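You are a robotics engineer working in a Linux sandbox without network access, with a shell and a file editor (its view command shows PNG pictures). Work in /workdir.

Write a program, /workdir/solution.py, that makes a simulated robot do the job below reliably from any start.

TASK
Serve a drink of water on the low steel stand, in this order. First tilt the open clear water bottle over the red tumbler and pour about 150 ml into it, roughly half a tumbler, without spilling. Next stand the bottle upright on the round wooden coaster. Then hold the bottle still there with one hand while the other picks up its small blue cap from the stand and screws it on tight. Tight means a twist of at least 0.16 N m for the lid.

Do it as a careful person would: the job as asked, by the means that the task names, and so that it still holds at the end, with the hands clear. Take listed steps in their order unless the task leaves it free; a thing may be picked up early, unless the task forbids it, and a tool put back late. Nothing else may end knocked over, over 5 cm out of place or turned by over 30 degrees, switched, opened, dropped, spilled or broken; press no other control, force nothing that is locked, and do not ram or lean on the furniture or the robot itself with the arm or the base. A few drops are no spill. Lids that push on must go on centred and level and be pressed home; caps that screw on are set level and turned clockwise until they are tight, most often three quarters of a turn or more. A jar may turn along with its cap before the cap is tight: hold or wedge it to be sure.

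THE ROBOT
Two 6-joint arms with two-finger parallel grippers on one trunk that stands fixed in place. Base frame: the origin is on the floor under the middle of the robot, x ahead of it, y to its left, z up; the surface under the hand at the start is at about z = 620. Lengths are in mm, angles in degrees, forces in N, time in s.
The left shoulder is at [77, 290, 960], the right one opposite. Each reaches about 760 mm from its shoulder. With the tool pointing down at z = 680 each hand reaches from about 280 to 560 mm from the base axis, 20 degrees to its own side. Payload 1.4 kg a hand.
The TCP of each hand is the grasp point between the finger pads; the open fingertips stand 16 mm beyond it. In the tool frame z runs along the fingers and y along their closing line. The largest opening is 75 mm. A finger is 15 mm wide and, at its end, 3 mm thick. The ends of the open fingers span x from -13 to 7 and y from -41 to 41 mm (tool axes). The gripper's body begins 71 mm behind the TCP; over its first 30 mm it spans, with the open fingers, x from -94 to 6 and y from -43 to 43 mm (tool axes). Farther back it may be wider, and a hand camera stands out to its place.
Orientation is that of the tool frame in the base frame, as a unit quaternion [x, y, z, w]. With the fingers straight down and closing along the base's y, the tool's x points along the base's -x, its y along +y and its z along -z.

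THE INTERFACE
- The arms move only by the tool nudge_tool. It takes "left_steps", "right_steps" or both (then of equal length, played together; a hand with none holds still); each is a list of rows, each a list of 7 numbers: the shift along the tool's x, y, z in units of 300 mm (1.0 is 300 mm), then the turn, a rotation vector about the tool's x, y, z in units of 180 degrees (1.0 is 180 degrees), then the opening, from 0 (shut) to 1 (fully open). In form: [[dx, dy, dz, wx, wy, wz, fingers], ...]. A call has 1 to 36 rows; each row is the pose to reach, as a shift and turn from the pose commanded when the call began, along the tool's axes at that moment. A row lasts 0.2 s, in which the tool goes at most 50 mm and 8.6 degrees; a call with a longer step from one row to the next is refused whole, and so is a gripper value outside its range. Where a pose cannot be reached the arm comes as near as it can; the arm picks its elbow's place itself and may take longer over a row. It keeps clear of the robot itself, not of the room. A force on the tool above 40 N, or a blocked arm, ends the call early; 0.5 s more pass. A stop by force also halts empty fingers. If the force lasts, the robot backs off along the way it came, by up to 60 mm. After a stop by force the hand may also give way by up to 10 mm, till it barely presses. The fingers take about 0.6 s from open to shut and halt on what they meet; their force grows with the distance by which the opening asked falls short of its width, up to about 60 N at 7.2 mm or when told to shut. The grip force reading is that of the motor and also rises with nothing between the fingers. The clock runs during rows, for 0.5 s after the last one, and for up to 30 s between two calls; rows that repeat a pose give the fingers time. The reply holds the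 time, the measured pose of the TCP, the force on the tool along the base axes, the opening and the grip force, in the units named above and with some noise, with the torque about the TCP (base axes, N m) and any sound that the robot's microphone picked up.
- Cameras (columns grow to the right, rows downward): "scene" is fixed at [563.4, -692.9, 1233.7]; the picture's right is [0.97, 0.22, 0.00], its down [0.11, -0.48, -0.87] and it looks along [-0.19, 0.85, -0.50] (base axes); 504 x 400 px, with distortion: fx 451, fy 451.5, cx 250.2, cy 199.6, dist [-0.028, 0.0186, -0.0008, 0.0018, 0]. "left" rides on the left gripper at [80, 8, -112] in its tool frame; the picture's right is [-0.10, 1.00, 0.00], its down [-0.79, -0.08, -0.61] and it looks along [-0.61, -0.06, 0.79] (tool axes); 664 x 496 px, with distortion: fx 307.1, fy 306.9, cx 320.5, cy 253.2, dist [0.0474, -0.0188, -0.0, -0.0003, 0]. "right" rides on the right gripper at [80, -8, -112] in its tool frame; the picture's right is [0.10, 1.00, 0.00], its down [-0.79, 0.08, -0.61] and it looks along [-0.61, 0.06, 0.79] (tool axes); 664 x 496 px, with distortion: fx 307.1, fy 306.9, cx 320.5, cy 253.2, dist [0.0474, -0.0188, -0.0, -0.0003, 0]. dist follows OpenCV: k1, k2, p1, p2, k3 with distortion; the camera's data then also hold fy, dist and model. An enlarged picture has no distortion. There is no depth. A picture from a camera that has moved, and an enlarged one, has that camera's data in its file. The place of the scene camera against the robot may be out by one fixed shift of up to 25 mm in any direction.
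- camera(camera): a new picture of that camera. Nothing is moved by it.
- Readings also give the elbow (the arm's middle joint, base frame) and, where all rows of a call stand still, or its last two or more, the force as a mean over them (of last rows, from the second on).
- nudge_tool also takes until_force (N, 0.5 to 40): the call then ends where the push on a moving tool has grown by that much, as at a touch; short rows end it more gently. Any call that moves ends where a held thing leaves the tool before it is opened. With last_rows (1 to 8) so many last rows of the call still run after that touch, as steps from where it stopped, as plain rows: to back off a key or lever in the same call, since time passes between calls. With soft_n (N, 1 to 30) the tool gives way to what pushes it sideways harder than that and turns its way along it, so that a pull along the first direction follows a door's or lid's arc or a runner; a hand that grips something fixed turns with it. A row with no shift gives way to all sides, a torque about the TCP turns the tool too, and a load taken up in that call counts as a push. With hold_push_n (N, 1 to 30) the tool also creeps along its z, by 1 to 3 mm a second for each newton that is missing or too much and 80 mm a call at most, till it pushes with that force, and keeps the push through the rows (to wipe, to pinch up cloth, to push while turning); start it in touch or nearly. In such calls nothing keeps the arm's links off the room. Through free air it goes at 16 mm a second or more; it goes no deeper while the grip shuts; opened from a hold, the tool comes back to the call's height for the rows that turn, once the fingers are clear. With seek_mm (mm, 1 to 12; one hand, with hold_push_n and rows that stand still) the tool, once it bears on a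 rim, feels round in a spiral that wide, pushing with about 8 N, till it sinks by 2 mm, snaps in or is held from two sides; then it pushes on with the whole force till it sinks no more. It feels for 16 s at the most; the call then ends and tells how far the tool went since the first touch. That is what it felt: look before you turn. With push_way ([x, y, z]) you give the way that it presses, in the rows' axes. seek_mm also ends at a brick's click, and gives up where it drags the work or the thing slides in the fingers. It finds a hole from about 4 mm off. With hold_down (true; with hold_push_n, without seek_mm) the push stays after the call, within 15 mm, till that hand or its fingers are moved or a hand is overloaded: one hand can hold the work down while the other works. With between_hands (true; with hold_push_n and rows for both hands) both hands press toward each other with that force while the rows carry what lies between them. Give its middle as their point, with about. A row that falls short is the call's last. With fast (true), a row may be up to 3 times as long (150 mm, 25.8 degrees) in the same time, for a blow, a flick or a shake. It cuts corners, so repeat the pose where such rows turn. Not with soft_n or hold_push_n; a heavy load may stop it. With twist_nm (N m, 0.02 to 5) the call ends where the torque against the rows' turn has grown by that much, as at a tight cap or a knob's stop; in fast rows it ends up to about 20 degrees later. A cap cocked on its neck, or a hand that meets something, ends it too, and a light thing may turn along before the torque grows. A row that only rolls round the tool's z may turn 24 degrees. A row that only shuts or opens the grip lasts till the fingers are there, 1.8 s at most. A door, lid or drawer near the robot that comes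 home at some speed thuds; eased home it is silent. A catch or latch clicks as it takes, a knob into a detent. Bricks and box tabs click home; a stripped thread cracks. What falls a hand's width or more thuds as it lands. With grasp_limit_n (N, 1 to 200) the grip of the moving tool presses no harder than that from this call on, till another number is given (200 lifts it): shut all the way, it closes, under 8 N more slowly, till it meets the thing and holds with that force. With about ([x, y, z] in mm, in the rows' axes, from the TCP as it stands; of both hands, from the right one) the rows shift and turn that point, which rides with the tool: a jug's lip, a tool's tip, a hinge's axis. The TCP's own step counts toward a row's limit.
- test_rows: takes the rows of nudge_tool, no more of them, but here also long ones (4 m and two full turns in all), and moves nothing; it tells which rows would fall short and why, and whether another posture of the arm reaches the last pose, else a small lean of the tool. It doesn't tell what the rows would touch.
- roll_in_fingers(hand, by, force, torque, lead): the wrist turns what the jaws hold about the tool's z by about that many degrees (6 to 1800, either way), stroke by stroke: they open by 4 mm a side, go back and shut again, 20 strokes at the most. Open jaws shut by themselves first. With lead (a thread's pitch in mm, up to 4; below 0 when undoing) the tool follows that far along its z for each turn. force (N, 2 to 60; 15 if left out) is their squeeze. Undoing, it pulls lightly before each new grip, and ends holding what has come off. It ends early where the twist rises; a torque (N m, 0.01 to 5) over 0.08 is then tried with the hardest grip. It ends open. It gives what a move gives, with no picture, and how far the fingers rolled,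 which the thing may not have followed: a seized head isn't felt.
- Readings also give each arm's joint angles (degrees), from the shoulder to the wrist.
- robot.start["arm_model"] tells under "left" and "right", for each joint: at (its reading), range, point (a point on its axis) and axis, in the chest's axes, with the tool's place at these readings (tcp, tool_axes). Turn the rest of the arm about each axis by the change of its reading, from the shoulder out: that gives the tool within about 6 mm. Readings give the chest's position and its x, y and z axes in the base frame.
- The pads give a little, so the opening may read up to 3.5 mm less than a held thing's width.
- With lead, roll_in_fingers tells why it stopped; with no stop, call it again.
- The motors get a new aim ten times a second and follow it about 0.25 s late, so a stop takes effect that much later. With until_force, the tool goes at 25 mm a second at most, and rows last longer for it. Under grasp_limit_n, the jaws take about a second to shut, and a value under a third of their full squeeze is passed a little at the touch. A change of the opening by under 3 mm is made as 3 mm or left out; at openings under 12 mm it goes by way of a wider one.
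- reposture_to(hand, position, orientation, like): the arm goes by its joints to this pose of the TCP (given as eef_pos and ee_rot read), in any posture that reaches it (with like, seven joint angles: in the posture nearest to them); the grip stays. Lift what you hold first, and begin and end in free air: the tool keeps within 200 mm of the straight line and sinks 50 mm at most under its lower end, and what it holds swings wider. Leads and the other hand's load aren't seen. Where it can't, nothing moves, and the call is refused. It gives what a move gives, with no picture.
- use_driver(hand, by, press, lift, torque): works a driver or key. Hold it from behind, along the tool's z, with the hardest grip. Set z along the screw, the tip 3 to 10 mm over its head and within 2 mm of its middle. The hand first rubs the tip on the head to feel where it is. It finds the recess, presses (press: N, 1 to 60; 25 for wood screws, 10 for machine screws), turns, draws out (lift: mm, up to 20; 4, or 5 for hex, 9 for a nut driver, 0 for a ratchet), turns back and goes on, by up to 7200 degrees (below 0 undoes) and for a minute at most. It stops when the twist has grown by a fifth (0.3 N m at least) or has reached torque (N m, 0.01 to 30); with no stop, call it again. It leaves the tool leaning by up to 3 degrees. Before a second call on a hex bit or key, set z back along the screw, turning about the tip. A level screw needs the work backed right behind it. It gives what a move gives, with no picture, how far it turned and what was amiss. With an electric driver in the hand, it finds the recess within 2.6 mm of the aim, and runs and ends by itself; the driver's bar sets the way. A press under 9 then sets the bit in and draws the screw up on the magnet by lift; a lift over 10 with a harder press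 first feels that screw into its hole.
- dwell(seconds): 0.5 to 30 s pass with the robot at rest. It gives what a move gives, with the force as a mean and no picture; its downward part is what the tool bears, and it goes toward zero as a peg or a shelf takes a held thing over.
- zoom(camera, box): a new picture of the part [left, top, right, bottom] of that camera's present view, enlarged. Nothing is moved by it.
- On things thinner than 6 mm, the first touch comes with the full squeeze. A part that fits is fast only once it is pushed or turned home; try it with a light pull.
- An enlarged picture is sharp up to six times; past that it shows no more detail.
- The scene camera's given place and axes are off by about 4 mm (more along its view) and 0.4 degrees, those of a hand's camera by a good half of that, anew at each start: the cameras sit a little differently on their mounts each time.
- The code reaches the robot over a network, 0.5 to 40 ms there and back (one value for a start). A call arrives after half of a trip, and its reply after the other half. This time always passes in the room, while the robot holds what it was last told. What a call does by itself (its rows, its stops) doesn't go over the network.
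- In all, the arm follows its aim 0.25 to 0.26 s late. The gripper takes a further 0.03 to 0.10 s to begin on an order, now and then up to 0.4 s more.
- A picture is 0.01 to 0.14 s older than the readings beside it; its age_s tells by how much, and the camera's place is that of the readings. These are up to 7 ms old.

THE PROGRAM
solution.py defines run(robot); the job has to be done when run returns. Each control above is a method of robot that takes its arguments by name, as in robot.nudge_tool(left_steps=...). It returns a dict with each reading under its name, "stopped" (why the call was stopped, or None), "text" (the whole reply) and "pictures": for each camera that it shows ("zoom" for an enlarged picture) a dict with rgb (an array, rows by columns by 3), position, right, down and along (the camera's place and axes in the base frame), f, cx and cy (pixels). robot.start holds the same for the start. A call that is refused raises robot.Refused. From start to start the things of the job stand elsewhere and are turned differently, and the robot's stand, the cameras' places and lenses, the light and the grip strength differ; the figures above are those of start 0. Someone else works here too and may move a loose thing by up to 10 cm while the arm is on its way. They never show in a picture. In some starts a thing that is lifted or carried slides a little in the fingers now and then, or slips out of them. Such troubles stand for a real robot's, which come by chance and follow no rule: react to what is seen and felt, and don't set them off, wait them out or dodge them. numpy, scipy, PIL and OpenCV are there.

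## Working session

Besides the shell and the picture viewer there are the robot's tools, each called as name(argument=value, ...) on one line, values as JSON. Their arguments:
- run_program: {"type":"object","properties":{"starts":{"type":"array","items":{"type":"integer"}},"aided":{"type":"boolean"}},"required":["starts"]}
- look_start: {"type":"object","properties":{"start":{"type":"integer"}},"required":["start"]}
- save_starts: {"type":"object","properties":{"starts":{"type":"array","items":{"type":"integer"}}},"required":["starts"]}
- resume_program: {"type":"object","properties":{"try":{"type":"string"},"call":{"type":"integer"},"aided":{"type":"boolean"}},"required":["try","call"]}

Start 0 reads:
time_s: 0.0
left_eef_pos: [304.1, 137.5, 991.2]
left_ee_rot: [0.0, 1.0, -0.004, -0.001]
left_ft_force: [-0.3, 0.2, -0.5]
left_torque: [-0.06, 0.04, 0.0]
left_grip_width: 75.1
left_gripper_force: 0.0
left_joint angles: [29.2, 12.8, 0.0, 87.9, 79.3, 89.5, 29.3]
left_elbow: [128.1, 261.9, 1216.9]
right_eef_pos: [316.4, -103.2, 975.9]
right_ee_rot: [-0.002, 1.0, 0.003, -0.001]
right_ft_force: [0.6, 0.2, 0.6]
right_torque: [0.04, -0.01, 0.02]
right_grip_width: 75.1
right_gripper_force: 0.1
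right_joint angles: [33.1, 19.2, 0.0, 83.1, 77.7, 89.7, 33.0]
right_elbow: [148.9, -242.2, 1208.9]
chest position: [-0.2, 0.0, 960.1]
chest axes: [[1.0, 0.0, 0.0], [0.0, 1.0, 0.0], [0.0, 0.0, 1.0]]
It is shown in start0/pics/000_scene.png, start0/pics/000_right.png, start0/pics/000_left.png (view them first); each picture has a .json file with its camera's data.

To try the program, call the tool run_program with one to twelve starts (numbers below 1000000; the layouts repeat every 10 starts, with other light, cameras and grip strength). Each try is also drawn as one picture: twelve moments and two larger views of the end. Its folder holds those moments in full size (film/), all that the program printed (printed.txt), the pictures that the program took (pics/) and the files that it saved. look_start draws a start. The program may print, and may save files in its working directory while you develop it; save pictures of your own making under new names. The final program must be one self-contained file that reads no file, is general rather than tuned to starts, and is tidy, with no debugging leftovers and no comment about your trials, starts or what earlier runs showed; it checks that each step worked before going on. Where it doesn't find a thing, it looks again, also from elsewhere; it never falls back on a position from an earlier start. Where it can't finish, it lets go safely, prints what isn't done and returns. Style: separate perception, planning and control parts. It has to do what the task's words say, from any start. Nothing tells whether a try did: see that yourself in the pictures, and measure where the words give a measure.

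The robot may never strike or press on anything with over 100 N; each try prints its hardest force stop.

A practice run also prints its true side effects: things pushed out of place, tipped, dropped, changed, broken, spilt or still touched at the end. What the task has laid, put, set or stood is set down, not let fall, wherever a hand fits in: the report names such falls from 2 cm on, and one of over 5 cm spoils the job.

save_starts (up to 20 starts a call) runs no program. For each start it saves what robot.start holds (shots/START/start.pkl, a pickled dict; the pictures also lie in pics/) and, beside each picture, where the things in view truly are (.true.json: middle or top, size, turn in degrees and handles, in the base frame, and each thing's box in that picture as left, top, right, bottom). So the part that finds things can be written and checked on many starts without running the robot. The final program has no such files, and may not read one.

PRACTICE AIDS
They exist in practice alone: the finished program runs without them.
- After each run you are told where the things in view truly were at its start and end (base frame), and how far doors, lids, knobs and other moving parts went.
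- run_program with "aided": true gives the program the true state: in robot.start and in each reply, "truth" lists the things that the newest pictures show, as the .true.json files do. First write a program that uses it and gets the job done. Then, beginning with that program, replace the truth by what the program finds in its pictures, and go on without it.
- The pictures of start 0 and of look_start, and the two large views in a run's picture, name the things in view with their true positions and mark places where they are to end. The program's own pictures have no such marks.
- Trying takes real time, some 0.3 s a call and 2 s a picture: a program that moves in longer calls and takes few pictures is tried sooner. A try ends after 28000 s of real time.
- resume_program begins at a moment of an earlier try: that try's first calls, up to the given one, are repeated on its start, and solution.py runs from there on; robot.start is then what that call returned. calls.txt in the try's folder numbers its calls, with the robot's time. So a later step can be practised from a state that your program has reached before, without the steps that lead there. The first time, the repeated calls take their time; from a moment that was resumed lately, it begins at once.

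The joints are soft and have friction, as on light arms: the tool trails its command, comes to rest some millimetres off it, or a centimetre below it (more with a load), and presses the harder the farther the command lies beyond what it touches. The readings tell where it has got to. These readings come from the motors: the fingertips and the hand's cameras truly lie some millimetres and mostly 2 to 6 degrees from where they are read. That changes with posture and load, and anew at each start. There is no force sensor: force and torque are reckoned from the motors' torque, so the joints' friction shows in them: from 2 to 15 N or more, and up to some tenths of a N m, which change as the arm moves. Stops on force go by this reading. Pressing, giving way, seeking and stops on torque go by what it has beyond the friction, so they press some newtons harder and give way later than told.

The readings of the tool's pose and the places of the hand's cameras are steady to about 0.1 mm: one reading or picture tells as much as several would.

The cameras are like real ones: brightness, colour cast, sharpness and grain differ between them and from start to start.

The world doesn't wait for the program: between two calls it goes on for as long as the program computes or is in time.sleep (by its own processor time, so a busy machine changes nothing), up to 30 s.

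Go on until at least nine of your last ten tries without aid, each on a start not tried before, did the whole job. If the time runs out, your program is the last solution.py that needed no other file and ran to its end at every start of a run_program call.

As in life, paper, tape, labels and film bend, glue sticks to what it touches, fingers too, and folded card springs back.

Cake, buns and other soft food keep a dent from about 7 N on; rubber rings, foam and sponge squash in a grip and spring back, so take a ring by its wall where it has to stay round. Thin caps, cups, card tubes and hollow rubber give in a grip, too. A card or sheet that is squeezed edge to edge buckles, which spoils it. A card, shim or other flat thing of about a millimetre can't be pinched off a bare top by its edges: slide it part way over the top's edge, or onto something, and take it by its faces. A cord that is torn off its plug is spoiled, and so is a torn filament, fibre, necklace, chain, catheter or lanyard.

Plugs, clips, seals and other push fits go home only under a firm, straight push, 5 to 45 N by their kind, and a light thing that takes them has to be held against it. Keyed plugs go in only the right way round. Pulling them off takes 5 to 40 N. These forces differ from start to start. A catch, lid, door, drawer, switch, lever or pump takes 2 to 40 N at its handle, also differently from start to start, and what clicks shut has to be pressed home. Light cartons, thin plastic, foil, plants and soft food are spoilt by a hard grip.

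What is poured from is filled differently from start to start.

```bash
cd /workdir; ls -laR . | head -50; cat start0/pics/*.json; nproc; free -g; python3 -c "import numpy, scipy, cv2, PIL; print(numpy.__version__, scipy.__version__, cv2.__version__, PIL.__version__)"; python3 --version
```

```text
.:
total 16
drwxr-xr-x  4 agent agent 4096 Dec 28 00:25 .
drwxr-xr-x 22 root  root  4096 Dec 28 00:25 ..
drwxr-xr-x  2 agent agent 4096 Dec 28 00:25 pics
drwxr-xr-x  3 agent agent 4096 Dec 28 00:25 start0

./pics:
total 8
drwxr-xr-x 2 agent agent 4096 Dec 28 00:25 .
drwxr-xr-x 4 agent agent 4096 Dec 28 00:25 ..

./start0:
total 12
drwxr-xr-x 3 agent agent 4096 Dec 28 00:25 .
drwxr-xr-x 4 agent agent 4096 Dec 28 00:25 ..
drwxr-xr-x 2 agent agent 4096 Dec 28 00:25 pics

./start0/pics:
total 1140
drwxr-xr-x 2 agent agent   4096 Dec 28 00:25 .
drwxr-xr-x 3 agent agent   4096 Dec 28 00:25 ..
-rw-r--r-- 1 agent agent    274 Jan  1  1970 000_left.json
-rw-r--r-- 1 agent agent 470765 Jan  1  1970 000_left.png
-rw-r--r-- 1 agent agent    271 Jan  1  1970 000_right.json
-rw-r--r-- 1 agent agent 409886 Jan  1  1970 000_right.png
-rw-r--r-- 1 agent agent    274 Jan  1  1970 000_scene.json
-rw-r--r-- 1 agent agent 260514 Jan  1  1970 000_scene.png
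{"position": [225.1, 145.6, 1103.0], "right": [0.0965, 0.9953, -0.0072], "down": [0.7885, -0.072, 0.6108], "along": [0.6075, -0.0646, -0.7918], "f": 307.1, "cx": 320.5, "cy": 253.2, "fy": 306.9, "dist": [0.0474, -0.0188, -0.0, -0.0003, 0], "model": "radial", "age_s": 0.094}{"position": [236.8, -110.9, 1087.1], "right": [-0.1005, 0.995, 0.0058], "down": [0.7883, 0.076, 0.6105], "along": [0.607, 0.0659, -0.7919], "f": 307.1, "cx": 320.5, "cy": 253.2, "fy": 306.9, "dist": [0.0474, -0.0188, -0.0, -0.0003, 0], "model": "radial", "age_s": 0.093}{"position": [563.4, -692.9, 1233.7], "right": [0.9748, 0.2232, 0.0], "down": [0.1106, -0.4832, -0.8685], "along": [-0.1939, 0.8466, -0.4957], "f": 451.0, "cx": 250.2, "cy": 199.6, "fy": 451.5, "dist": [-0.028, 0.0186, -0.0008, 0.0018, 0], "model": "radial", "age_s": 0.097}2
               total        used        free      shared  buff/cache   available
Mem:               3           0           3           0           0           3
Swap:              0           0           0
2.3.5 1.16.1 4.12.0 12.3.0
Python 3.13.15
```

View /workdir/start0/pics/000_scene.png

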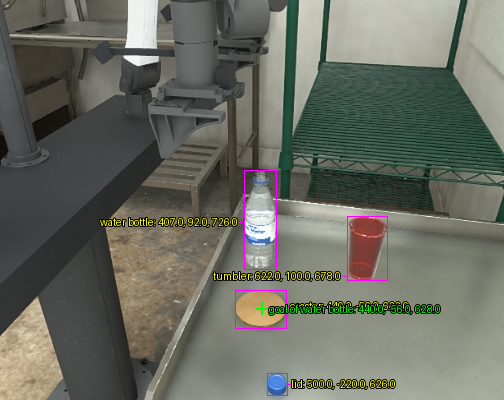

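View /workdir/start0/pics/000_right.png

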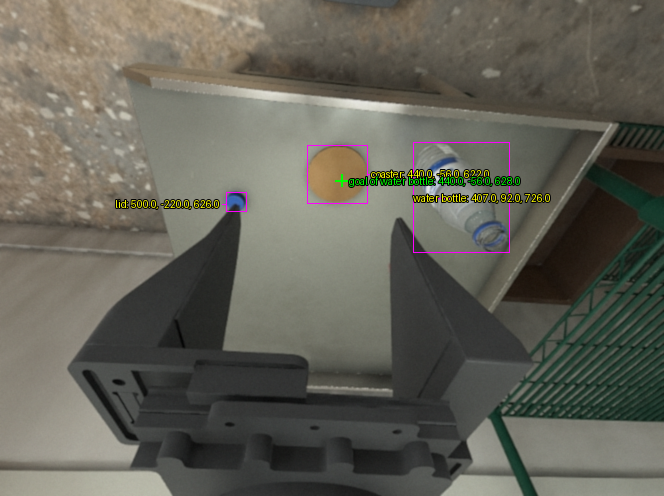

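View /workdir/start0/pics/000_left.png

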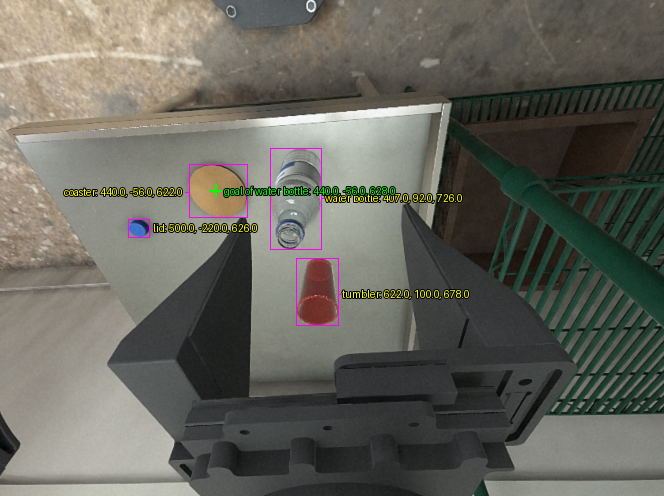

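save_starts(starts=[0,1,2,3,4,5,6,7,8,9,10,11,12,13,14,15,16,17,18,19])

```text
shots/0: start.pkl, pics/000_scene.true.json, pics/000_right.true.json, pics/000_left.true.json
shots/1: start.pkl, pics/000_scene.true.json, pics/000_right.true.json, pics/000_left.true.json
shots/2: start.pkl, pics/000_scene.true.json, pics/000_right.true.json, pics/000_left.true.json
shots/3: start.pkl, pics/000_scene.true.json, pics/000_right.true.json, pics/000_left.true.json
shots/4: start.pkl, pics/000_scene.true.json, pics/000_right.true.json, pics/000_left.true.json
shots/5: start.pkl, pics/000_scene.true.json, pics/000_right.true.json, pics/000_left.true.json
shots/6: start.pkl, pics/000_scene.true.json, pics/000_right.true.json, pics/000_left.true.json
shots/7: start.pkl, pics/000_scene.true.json, pics/000_right.true.json, pics/000_left.true.json
shots/8: start.pkl, pics/000_scene.true.json, pics/000_right.true.json, pics/000_left.true.json
shots/9: start.pkl, pics/000_scene.true.json, pics/000_right.true.json, pics/000_left.true.json
shots/10: start.pkl, pics/000_scene.true.json, pics/000_right.true.json, pics/000_left.true.json
shots/11: start.pkl, pics/000_scene.true.json, pics/000_right.true.json, pics/000_left.true.json
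shots/12: start.pkl, pics/000_scene.true.json, pics/000_right.true.json, pics/000_left.true.json
shots/13: start.pkl, pics/000_scene.true.json, pics/000_right.true.json, pics/000_left.true.json
shots/14: start.pkl, pics/000_scene.true.json, pics/000_right.true.json, pics/000_left.true.json
shots/15: start.pkl, pics/000_scene.true.json, pics/000_right.true.json, pics/000_left.true.json
shots/16: start.pkl, pics/000_scene.true.json, pics/000_right.true.json, pics/000_left.true.json
shots/17: start.pkl, pics/000_scene.true.json, pics/000_right.true.json, pics/000_left.true.json
shots/18: start.pkl, pics/000_scene.true.json, pics/000_right.true.json, pics/000_left.true.json
shots/19: start.pkl, pics/000_scene.true.json, pics/000_right.true.json, pics/000_left.true.json
```

```bash
cd /workdir; ls -R shots/0; cat shots/0/pics/*.true.json; python3 -c "
import pickle,pprint
d=pickle.load(open('shots/0/start.pkl','rb'))
for k,v in d.items():
    if k=='pictures':
        for c,p in v.items(): print(c,{a:(b if a!='rgb' else b.shape) for a,b in p.items()})
    else: print(k); pprint.pprint(v,width=200)
"
```

```text
shots/0:
pics
start.pkl

shots/0/pics:
000_left.json
000_left.png
000_left.true.json
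000_right.json
000_right.png
000_right.true.json
000_scene.json
000_scene.png
000_scene.true.json
{"time_s": 0.0, "things": [{"name": "water bottle", "centre": [407.0, 92.0, 726.0], "size": [64.0, 64.0, 213.0], "yaw": -17.0, "tilt": 0, "foot_top_z": [620.0, 833.0], "box": [270, 148, 321, 249]}, {"name": "tumbler", "centre": [622.0, 100.0, 678.0], "size": [70.0, 72.0, 115.0], "yaw": -149.0, "tilt": 0, "foot_top_z": [620.0, 735.0], "box": [296, 258, 338, 325]}, {"name": "coaster", "centre": [440.0, -56.0, 622.0], "size": [96.0, 96.0, 5.0], "yaw": -19.0, "tilt": 0, "foot_top_z": [620.0, 625.0], "box": [189, 164, 247, 217]}, {"name": "lid", "centre": [500.0, -220.0, 626.0], "size": [32.0, 32.0, 13.0], "yaw": 0.0, "tilt": 0, "foot_top_z": [620.0, 633.0], "box": [128, 219, 149, 237]}]}{"time_s": 0.0, "things": [{"name": "water bottle", "centre": [407.0, 92.0, 726.0], "size": [64.0, 64.0, 213.0], "yaw": -17.0, "tilt": 0, "foot_top_z": [620.0, 833.0], "box": [413, 142, 509, 252]}, {"name": "tumbler", "centre": [622.0, 100.0, 678.0], "size": [70.0, 72.0, 115.0], "yaw": -149.0, "tilt": 0, "foot_top_z": [620.0, 735.0]}, {"name": "coaster", "centre": [440.0, -56.0, 622.0], "size": [96.0, 96.0, 5.0], "yaw": -19.0, "tilt": 0, "foot_top_z": [620.0, 625.0], "box": [307, 145, 367, 203]}, {"name": "lid", "centre": [500.0, -220.0, 626.0], "size": [32.0, 32.0, 13.0], "yaw": 0.0, "tilt": 0, "foot_top_z": [620.0, 633.0], "box": [226, 192, 246, 211]}]}{"time_s": 0.0, "things": [{"name": "water bottle", "centre": [407.0, 92.0, 726.0], "size": [64.0, 64.0, 213.0], "yaw": -17.0, "tilt": 0, "foot_top_z": [620.0, 833.0], "box": [244, 170, 276, 269]}, {"name": "tumbler", "centre": [622.0, 100.0, 678.0], "size": [70.0, 72.0, 115.0], "yaw": -149.0, "tilt": 0, "foot_top_z": [620.0, 735.0], "box": [347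, 216, 387, 280]}, {"name": "coaster", "centre": [440.0, -56.0, 622.0], "size": [96.0, 96.0, 5.0], "yaw": -19.0, "tilt": 0, "foot_top_z": [620.0, 625.0], "box": [235, 290, 286, 328]}, {"name": "lid", "centre": [500.0, -220.0, 626.0], "size": [32.0, 32.0, 13.0], "yaw": 0.0, "tilt": 0, "foot_top_z": [620.0, 633.0], "box": [267, 373, 287, 395]}]}stopped
None
text
('time_s: 0.0\n'
 'left_eef_pos: [304.1, 137.5, 991.2]\n'
 'left_ee_rot: [0.0, 1.0, -0.004, -0.001]\n'
 'left_ft_force: [-0.3, 0.2, -0.5]\n'
 'left_torque: [-0.06, 0.04, 0.0]\n'
 'left_grip_width: 75.1\n'
 'left_gripper_force: 0.0\n'
 'left_joint angles: [29.2, 12.8, 0.0, 87.9, 79.3, 89.5, 29.3]\n'
 'left_elbow: [128.1, 261.9, 1216.9]\n'
 'right_eef_pos: [316.4, -103.2, 975.9]\n'
 'right_ee_rot: [-0.002, 1.0, 0.003, -0.001]\n'
 'right_ft_force: [0.6, 0.2, 0.6]\n'
 'right_torque: [0.04, -0.01, 0.02]\n'
 'right_grip_width: 75.1\n'
 'right_gripper_force: 0.1\n'
 'right_joint angles: [33.1, 19.2, 0.0, 83.1, 77.7, 89.7, 33.0]\n'
 'right_elbow: [148.9, -242.2, 1208.9]\n'
 'chest position: [-0.2, 0.0, 960.1]\n'
 'chest axes: [[1.0, 0.0, 0.0], [0.0, 1.0, 0.0], [0.0, 0.0, 1.0]]')
time_s
0.0
left_eef_pos
[304.1, 137.5, 991.2]
left_ee_rot
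[0.0, 1.0, -0.004, -0.001]
left_ft_force
[-0.3, 0.2, -0.5]
left_torque
[-0.06, 0.04, 0.0]
left_grip_width
75.1
left_gripper_force
0.0
left_joint angles
[29.2, 12.8, 0.0, 87.9, 79.3, 89.5, 29.3]
left_elbow
[128.1, 261.9, 1216.9]
right_eef_pos
[316.4, -103.2, 975.9]
right_ee_rot
[-0.002, 1.0, 0.003, -0.001]
right_ft_force
[0.6, 0.2, 0.6]
right_torque
[0.04, -0.01, 0.02]
right_grip_width
75.1
right_gripper_force
0.1
right_joint angles
[33.1, 19.2, 0.0, 83.1, 77.7, 89.7, 33.0]
right_elbow
[148.9, -242.2, 1208.9]
chest position
[-0.2, 0.0, 960.1]
chest axes
[[1.0, 0.0, 0.0], [0.0, 1.0, 0.0], [0.0, 0.0, 1.0]]
scene {'position': array([ 563.4, -692.9, 1233.7]), 'right': array([0.9748, 0.2232, 0.    ]), 'down': array([ 0.1106, -0.4832, -0.8685]), 'along': array([-0.1939,  0.8466, -0.4957]), 'f': 451.0, 'cx': 250.2, 'cy': 199.6, 'fy': 451.5, 'dist': array([-0.028 ,  0.0186, -0.0008,  0.0018,  0.    ]), 'model': 'radial', 'age_s': 0.097, 'rgb': (400, 504, 3)}
right {'position': array([ 236.8, -110.9, 1087.1]), 'right': array([-0.1005,  0.995 ,  0.0058]), 'down': array([0.7883, 0.076 , 0.6105]), 'along': array([ 0.607 ,  0.0659, -0.7919]), 'f': 307.1, 'cx': 320.5, 'cy': 253.2, 'fy': 306.9, 'dist': array([ 0.0474, -0.0188, -0.    , -0.0003,  0.    ]), 'model': 'radial', 'age_s': 0.093, 'rgb': (496, 664, 3)}
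left {'position': array([ 225.1,  145.6, 1103. ]), 'right': array([ 0.0965,  0.9953, -0.0072]), 'down': array([ 0.7885, -0.072 ,  0.6108]), 'along': array([ 0.6075, -0.0646, -0.7918]), 'f': 307.1, 'cx': 320.5, 'cy': 253.2, 'fy': 306.9, 'dist': array([ 0.0474, -0.0188, -0.    , -0.0003,  0.    ]), 'model': 'radial', 'age_s': 0.094, 'rgb': (496, 664, 3)}
arm_model
{'left': {'at': [29.2, 12.75, 0.0, 87.87, 79.26, 89.53, 29.25],
          'axis': [[0.0, 0.0, -1.0], [0.4879, 0.8729, 0.0], [0.0, 0.0, 0.0], [0.4879, 0.8729, 0.0], [0.4879, 0.8729, 0.0], [0.8729, -0.4879, 0.0021], [0.0021, 0.0082, 1.0]],
          'point': [[60.0, 300.0, -40.9], [77.4, 290.2, 0.0], [77.4, 290.2, 0.0], [128.3, 261.8, 257.5], [348.2, 138.9, 271.3], [382.8, 119.6, 197.4], [348.2, 138.6, 162.0]],
          'range': [[-148.0, 173.0], [-88.0, 118.0], [0.0, 0.0], [2.0, 175.0], [-88.0, 88.0], [2.0, 178.0], [-118.0, 118.0]],
          'slides': [False, False, False, False, False, False, False],
          'tcp': [304.0, 137.4, 31.1],
          'tool_axes': [[-1.0, -0.0008, 0.0021], [-0.0008, 1.0, -0.0082], [-0.0021, -0.0082, -1.0]]},
 'right': {'at': [33.11, 19.17, 0.0, 83.08, 77.71, 89.71, 32.96],
           'axis': [[0.0, 0.0, 1.0], [-0.5462, 0.8377, 0.0], [0.0, 0.0, 0.0], [-0.5462, 0.8377, 0.0], [-0.5462, 0.8377, 0.0], [-0.8377, -0.5462, -0.0007], [-0.0022, 0.0046, -1.0]],
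           'point': [[60.0, -300.0, -40.9], [76.7, -289.1, 0.0], [76.7, -289.1, 0.0], [149.4, -241.7, 249.4], [360.6, -104.0, 256.0], [393.7, -82.4, 182.1], [360.5, -103.8, 146.7]],
           'range': [[-148.0, 173.0], [-88.0, 118.0], [0.0, 0.0], [2.0, 175.0], [-88.0, 88.0], [2.0, 178.0], [-118.0, 118.0]],
           'slides': [False, False, False, False, False, False, False],
           'tcp': [316.3, -103.3, 15.8],
           'tool_axes': [[-1.0, -0.0026, 0.0022], [-0.0026, 1.0, 0.0046], [-0.0022, 0.0046, -1.0]]}}
```

```bash
cd /workdir; python3 -c "
import json,pickle
for s in range(20):
    d=pickle.load(open(f'shots/{s}/start.pkl','rb'))
    T={}
    for c in ['scene','left','right']:
        for t in json.load(open(f'shots/{s}/pics/000_{c}.true.json'))['things']: T[t['name']]=t
    print(s,d['left_eef_pos'],d['right_eef_pos'],d['chest position'],d['pictures']['scene']['position'],d['pictures']['scene']['f'],d['pictures']['left']['f'])
    for n,t in T.items(): print('    ',n,t['centre'],t['size'],t['yaw'],t['foot_top_z'])
"
python3 -c "
from PIL import Image
for c,name in [('scene','m_scene'),('left','m_left'),('right','m_right')]:
    ims=[Image.open(f'shots/{s}/pics/000_{c}.png') for s in range(12)]
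    w,h=504,400
    M=Image.new('RGB',(w*4,h*3))
    for i,im in enumerate(ims): M.paste(im.resize((w,h)),((i%4)*w,(i//4)*h))
    M.save(f'/tmp/{name}.png')
"
```

```text
0 [304.1, 137.5, 991.2] [316.4, -103.2, 975.9] [-0.2, 0.0, 960.1] [ 563.4 -692.9 1233.7] 451.0 307.1
     water bottle [407.0, 92.0, 726.0] [64.0, 64.0, 213.0] -17.0 [620.0, 833.0]
     tumbler [622.0, 100.0, 678.0] [70.0, 72.0, 115.0] -149.0 [620.0, 735.0]
     coaster [440.0, -56.0, 622.0] [96.0, 96.0, 5.0] -19.0 [620.0, 625.0]
     lid [500.0, -220.0, 626.0] [32.0, 32.0, 13.0] 0.0 [620.0, 633.0]
1 [307.1, 128.5, 990.9] [311.3, -119.2, 947.1] [0.0, -0.0, 959.9] [ 896.2 -485.9 1235.3] 508.8 307.1
     water bottle [665.0, 140.0, 726.0] [64.0, 64.0, 213.0] 143.0 [620.0, 833.0]
     tumbler [604.0, 41.0, 678.0] [70.0, 72.0, 115.0] -93.0 [620.0, 735.0]
     coaster [453.0, -114.0, 622.0] [96.0, 96.0, 5.0] 15.0 [620.0, 625.0]
     lid [564.0, -120.0, 626.0] [32.0, 32.0, 13.0] 0.0 [620.0, 633.0]
2 [325.2, 265.1, 1020.1] [270.8, -22.8, 946.8] [0.1, 0.1, 959.9] [  54.1    3.9 1491. ] 200.0 307.1
     water bottle [607.0, 301.0, 726.0] [64.0, 64.0, 213.0] -9.0 [620.0, 833.0]
     tumbler [671.0, 116.0, 678.0] [70.0, 72.0, 115.0] -64.0 [620.0, 735.0]
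     coaster [502.0, 140.0, 622.0] [96.0, 96.0, 5.0] 167.0 [620.0, 625.0]
     lid [550.0, -85.0, 626.0] [32.0, 32.0, 13.0] 0.0 [620.0, 633.0]
3 [287.1, 172.6, 985.7] [327.8, -71.1, 946.8] [-0.0, -0.1, 959.9] [ 513.8  212.4 1589.4] 484.9 307.1
     water bottle [516.0, 154.0, 726.0] [64.0, 64.0, 213.0] 179.0 [620.0, 833.0]
     tumbler [701.0, 43.0, 678.0] [70.0, 72.0, 115.0] 167.0 [620.0, 735.0]
     coaster [422.0, -67.0, 622.0] [96.0, 96.0, 5.0] -86.0 [620.0, 625.0]
     lid [609.0, -120.0, 626.0] [32.0, 32.0, 13.0] 0.0 [620.0, 633.0]
4 [312.2, 242.0, 1012.0] [318.9, -100.3, 946.5] [0.0, 0.1, 960.2] [ 562.8  248.3 1975.6] 519.2 307.1
     water bottle [623.0, 301.0, 726.0] [64.0, 64.0, 213.0] -1.0 [620.0, 833.0]
     tumbler [610.0, 56.0, 678.0] [70.0, 72.0, 115.0] 94.0 [620.0, 735.0]
     coaster [531.0, -70.0, 622.0] [96.0, 96.0, 5.0] 23.0 [620.0, 625.0]
     lid [594.0, -170.0, 626.0] [32.0, 32.0, 13.0] 0.0 [620.0, 633.0]
5 [296.9, 304.0, 968.6] [273.6, -13.4, 946.9] [-0.1, -0.0, 960.1] [  37.3   40.6 1480.4] 269.7 307.1
     water bottle [489.0, 311.0, 726.0] [64.0, 64.0, 213.0] -123.0 [620.0, 833.0]
     tumbler [747.0, 146.0, 678.0] [70.0, 72.0, 115.0] 66.0 [620.0, 735.0]
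     coaster [490.0, 110.0, 622.0] [96.0, 96.0, 5.0] -76.0 [620.0, 625.0]
6 [294.6, 157.2, 986.5] [360.9, -151.5, 946.4] [-0.1, 0.0, 959.9] [  50.8   21.3 1489.2] 259.1 307.1
     water bottle [681.0, 161.0, 726.0] [64.0, 64.0, 213.0] -70.0 [620.0, 833.0]
     tumbler [656.0, 59.0, 678.0] [70.0, 72.0, 115.0] -169.0 [620.0, 735.0]
     coaster [557.0, -75.0, 622.0] [96.0, 96.0, 5.0] -157.0 [620.0, 625.0]
7 [325.0, 225.2, 975.8] [268.2, -64.7, 986.3] [0.1, 0.1, 959.9] [ 576.9  131.2 1610.4] 320.6 307.1
     water bottle [554.0, 206.0, 726.0] [64.0, 64.0, 213.0] -1.0 [620.0, 833.0]
     tumbler [731.0, 185.0, 678.0] [70.0, 72.0, 115.0] 133.0 [620.0, 735.0]
     coaster [606.0, 47.0, 622.0] [96.0, 96.0, 5.0] 55.0 [620.0, 625.0]
8 [322.9, 275.4, 946.1] [273.4, -24.9, 947.0] [-0.1, 0.2, 960.2] [ 424.8 -626.9 1215.7] 430.5 307.1
     water bottle [393.0, 237.0, 726.0] [64.0, 64.0, 213.0] -14.0 [620.0, 833.0]
     tumbler [430.0, 133.0, 678.0] [70.0, 72.0, 115.0] -18.0 [620.0, 735.0]
     coaster [383.0, -23.0, 622.0] [96.0, 96.0, 5.0] 170.0 [620.0, 625.0]
     lid [443.0, -170.0, 626.0] [32.0, 32.0, 13.0] 0.0 [620.0, 633.0]
9 [345.0, 247.4, 946.1] [268.7, -52.9, 988.8] [0.0, -0.1, 960.0] [ 490.5  116.  1621.4] 497.1 307.1
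     water bottle [564.0, 117.0, 726.0] [64.0, 64.0, 213.0] -1.0 [620.0, 833.0]
     tumbler [650.0, 216.0, 678.0] [70.0, 72.0, 115.0] -44.0 [620.0, 735.0]
     coaster [442.0, -10.0, 622.0] [96.0, 96.0, 5.0] 31.0 [620.0, 625.0]
10 [365.8, 150.5, 946.7] [320.7, -93.2, 946.7] [-0.0, 0.0, 959.9] [  16.6  -19.2 1455.7] 257.5 307.1
     water bottle [407.0, 92.0, 726.0] [64.0, 64.0, 213.0] -17.0 [620.0, 833.0]
     tumbler [622.0, 100.0, 678.0] [70.0, 72.0, 115.0] -149.0 [620.0, 735.0]
     coaster [440.0, -56.0, 622.0] [96.0, 96.0, 5.0] -19.0 [620.0, 625.0]
     lid [500.0, -220.0, 626.0] [32.0, 32.0, 13.0] 0.0 [620.0, 633.0]
11 [303.9, 135.7, 967.2] [309.5, -122.1, 946.8] [0.1, 0.1, 960.0] [ 599.5   93.2 1597.4] 380.3 307.1
     water bottle [665.0, 140.0, 726.0] [64.0, 64.0, 213.0] 143.0 [620.0, 833.0]
     tumbler [604.0, 41.0, 678.0] [70.0, 72.0, 115.0] -93.0 [620.0, 735.0]
     coaster [453.0, -114.0, 622.0] [96.0, 96.0, 5.0] 15.0 [620.0, 625.0]
     lid [564.0, -120.0, 626.0] [32.0, 32.0, 13.0] 0.0 [620.0, 633.0]
12 [309.0, 245.7, 973.9] [273.1, -10.8, 946.4] [0.1, -0.1, 960.1] [  46.2    4.9 1480.1] 214.2 307.1
     water bottle [607.0, 301.0, 726.0] [64.0, 64.0, 213.0] -9.0 [620.0, 833.0]
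     tumbler [671.0, 116.0, 678.0] [70.0, 72.0, 115.0] -64.0 [620.0, 735.0]
     coaster [502.0, 140.0, 622.0] [96.0, 96.0, 5.0] 167.0 [620.0, 625.0]
     lid [550.0, -85.0, 626.0] [32.0, 32.0, 13.0] 0.0 [620.0, 633.0]
13 [340.4, 201.2, 945.9] [326.9, -73.6, 946.5] [0.2, -0.0, 960.2] [ 524.4  163.  1955.3] 519.2 307.1
     water bottle [516.0, 154.0, 726.0] [64.0, 64.0, 213.0] 179.0 [620.0, 833.0]
     tumbler [701.0, 43.0, 678.0] [70.0, 72.0, 115.0] 167.0 [620.0, 735.0]
     coaster [422.0, -67.0, 622.0] [96.0, 96.0, 5.0] -86.0 [620.0, 625.0]
     lid [609.0, -120.0, 626.0] [32.0, 32.0, 13.0] 0.0 [620.0, 633.0]
14 [278.9, 568.5, 948.1] [267.1, -58.7, 977.7] [-0.0, 0.0, 959.9] [ 575.4  318.7 2046.3] 519.2 307.1
     water bottle [623.0, 301.0, 726.0] [64.0, 64.0, 213.0] -1.0 [620.0, 833.0]
     tumbler [610.0, 56.0, 678.0] [70.0, 72.0, 115.0] 94.0 [620.0, 735.0]
     coaster [531.0, -70.0, 622.0] [96.0, 96.0, 5.0] 23.0 [620.0, 625.0]
15 [323.4, 295.8, 947.9] [271.7, 13.1, 947.7] [-0.0, -0.0, 960.0] [  40.    24.6 1476.7] 259.6 307.1
     water bottle [489.0, 311.0, 726.0] [64.0, 64.0, 213.0] -123.0 [620.0, 833.0]
     tumbler [747.0, 146.0, 678.0] [70.0, 72.0, 115.0] 66.0 [620.0, 735.0]
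     coaster [490.0, 110.0, 622.0] [96.0, 96.0, 5.0] -76.0 [620.0, 625.0]
16 [247.6, 474.9, 1006.2] [249.3, -109.8, 1021.2] [-0.1, -0.0, 960.0] [  27.8    2.  1461.8] 228.4 307.1
     water bottle [681.0, 161.0, 726.0] [64.0, 64.0, 213.0] -70.0 [620.0, 833.0]
     tumbler [656.0, 59.0, 678.0] [70.0, 72.0, 115.0] -169.0 [620.0, 735.0]
     coaster [557.0, -75.0, 622.0] [96.0, 96.0, 5.0] -157.0 [620.0, 625.0]
17 [352.1, 285.4, 978.2] [260.7, -76.7, 997.6] [0.0, 0.0, 960.0] [ 538.  -583.3 1231.2] 471.2 307.1
     water bottle [554.0, 206.0, 726.0] [64.0, 64.0, 213.0] -1.0 [620.0, 833.0]
     tumbler [731.0, 185.0, 678.0] [70.0, 72.0, 115.0] 133.0 [620.0, 735.0]
     coaster [606.0, 47.0, 622.0] [96.0, 96.0, 5.0] 55.0 [620.0, 625.0]
18 [305.8, 251.5, 998.9] [270.6, -44.2, 946.9] [-0.1, 0.1, 960.0] [ 865.1 -331.5 1216. ] 441.9 307.1
     water bottle [393.0, 237.0, 726.0] [64.0, 64.0, 213.0] -14.0 [620.0, 833.0]
     tumbler [430.0, 133.0, 678.0] [70.0, 72.0, 115.0] -18.0 [620.0, 735.0]
     coaster [383.0, -23.0, 622.0] [96.0, 96.0, 5.0] 170.0 [620.0, 625.0]
     lid [443.0, -170.0, 626.0] [32.0, 32.0, 13.0] 0.0 [620.0, 633.0]
19 [354.4, 176.4, 946.7] [312.7, -118.4, 978.9] [-0.1, -0.0, 960.0] [ 617.8  120.6 1603.2] 391.9 307.1
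     water bottle [564.0, 117.0, 726.0] [64.0, 64.0, 213.0] -1.0 [620.0, 833.0]
     tumbler [650.0, 216.0, 678.0] [70.0, 72.0, 115.0] -44.0 [620.0, 735.0]
     coaster [442.0, -10.0, 622.0] [96.0, 96.0, 5.0] 31.0 [620.0, 625.0]
     lid [550.0, -105.0, 626.0] [32.0, 32.0, 13.0] 0.0 [620.0, 633.0]
```

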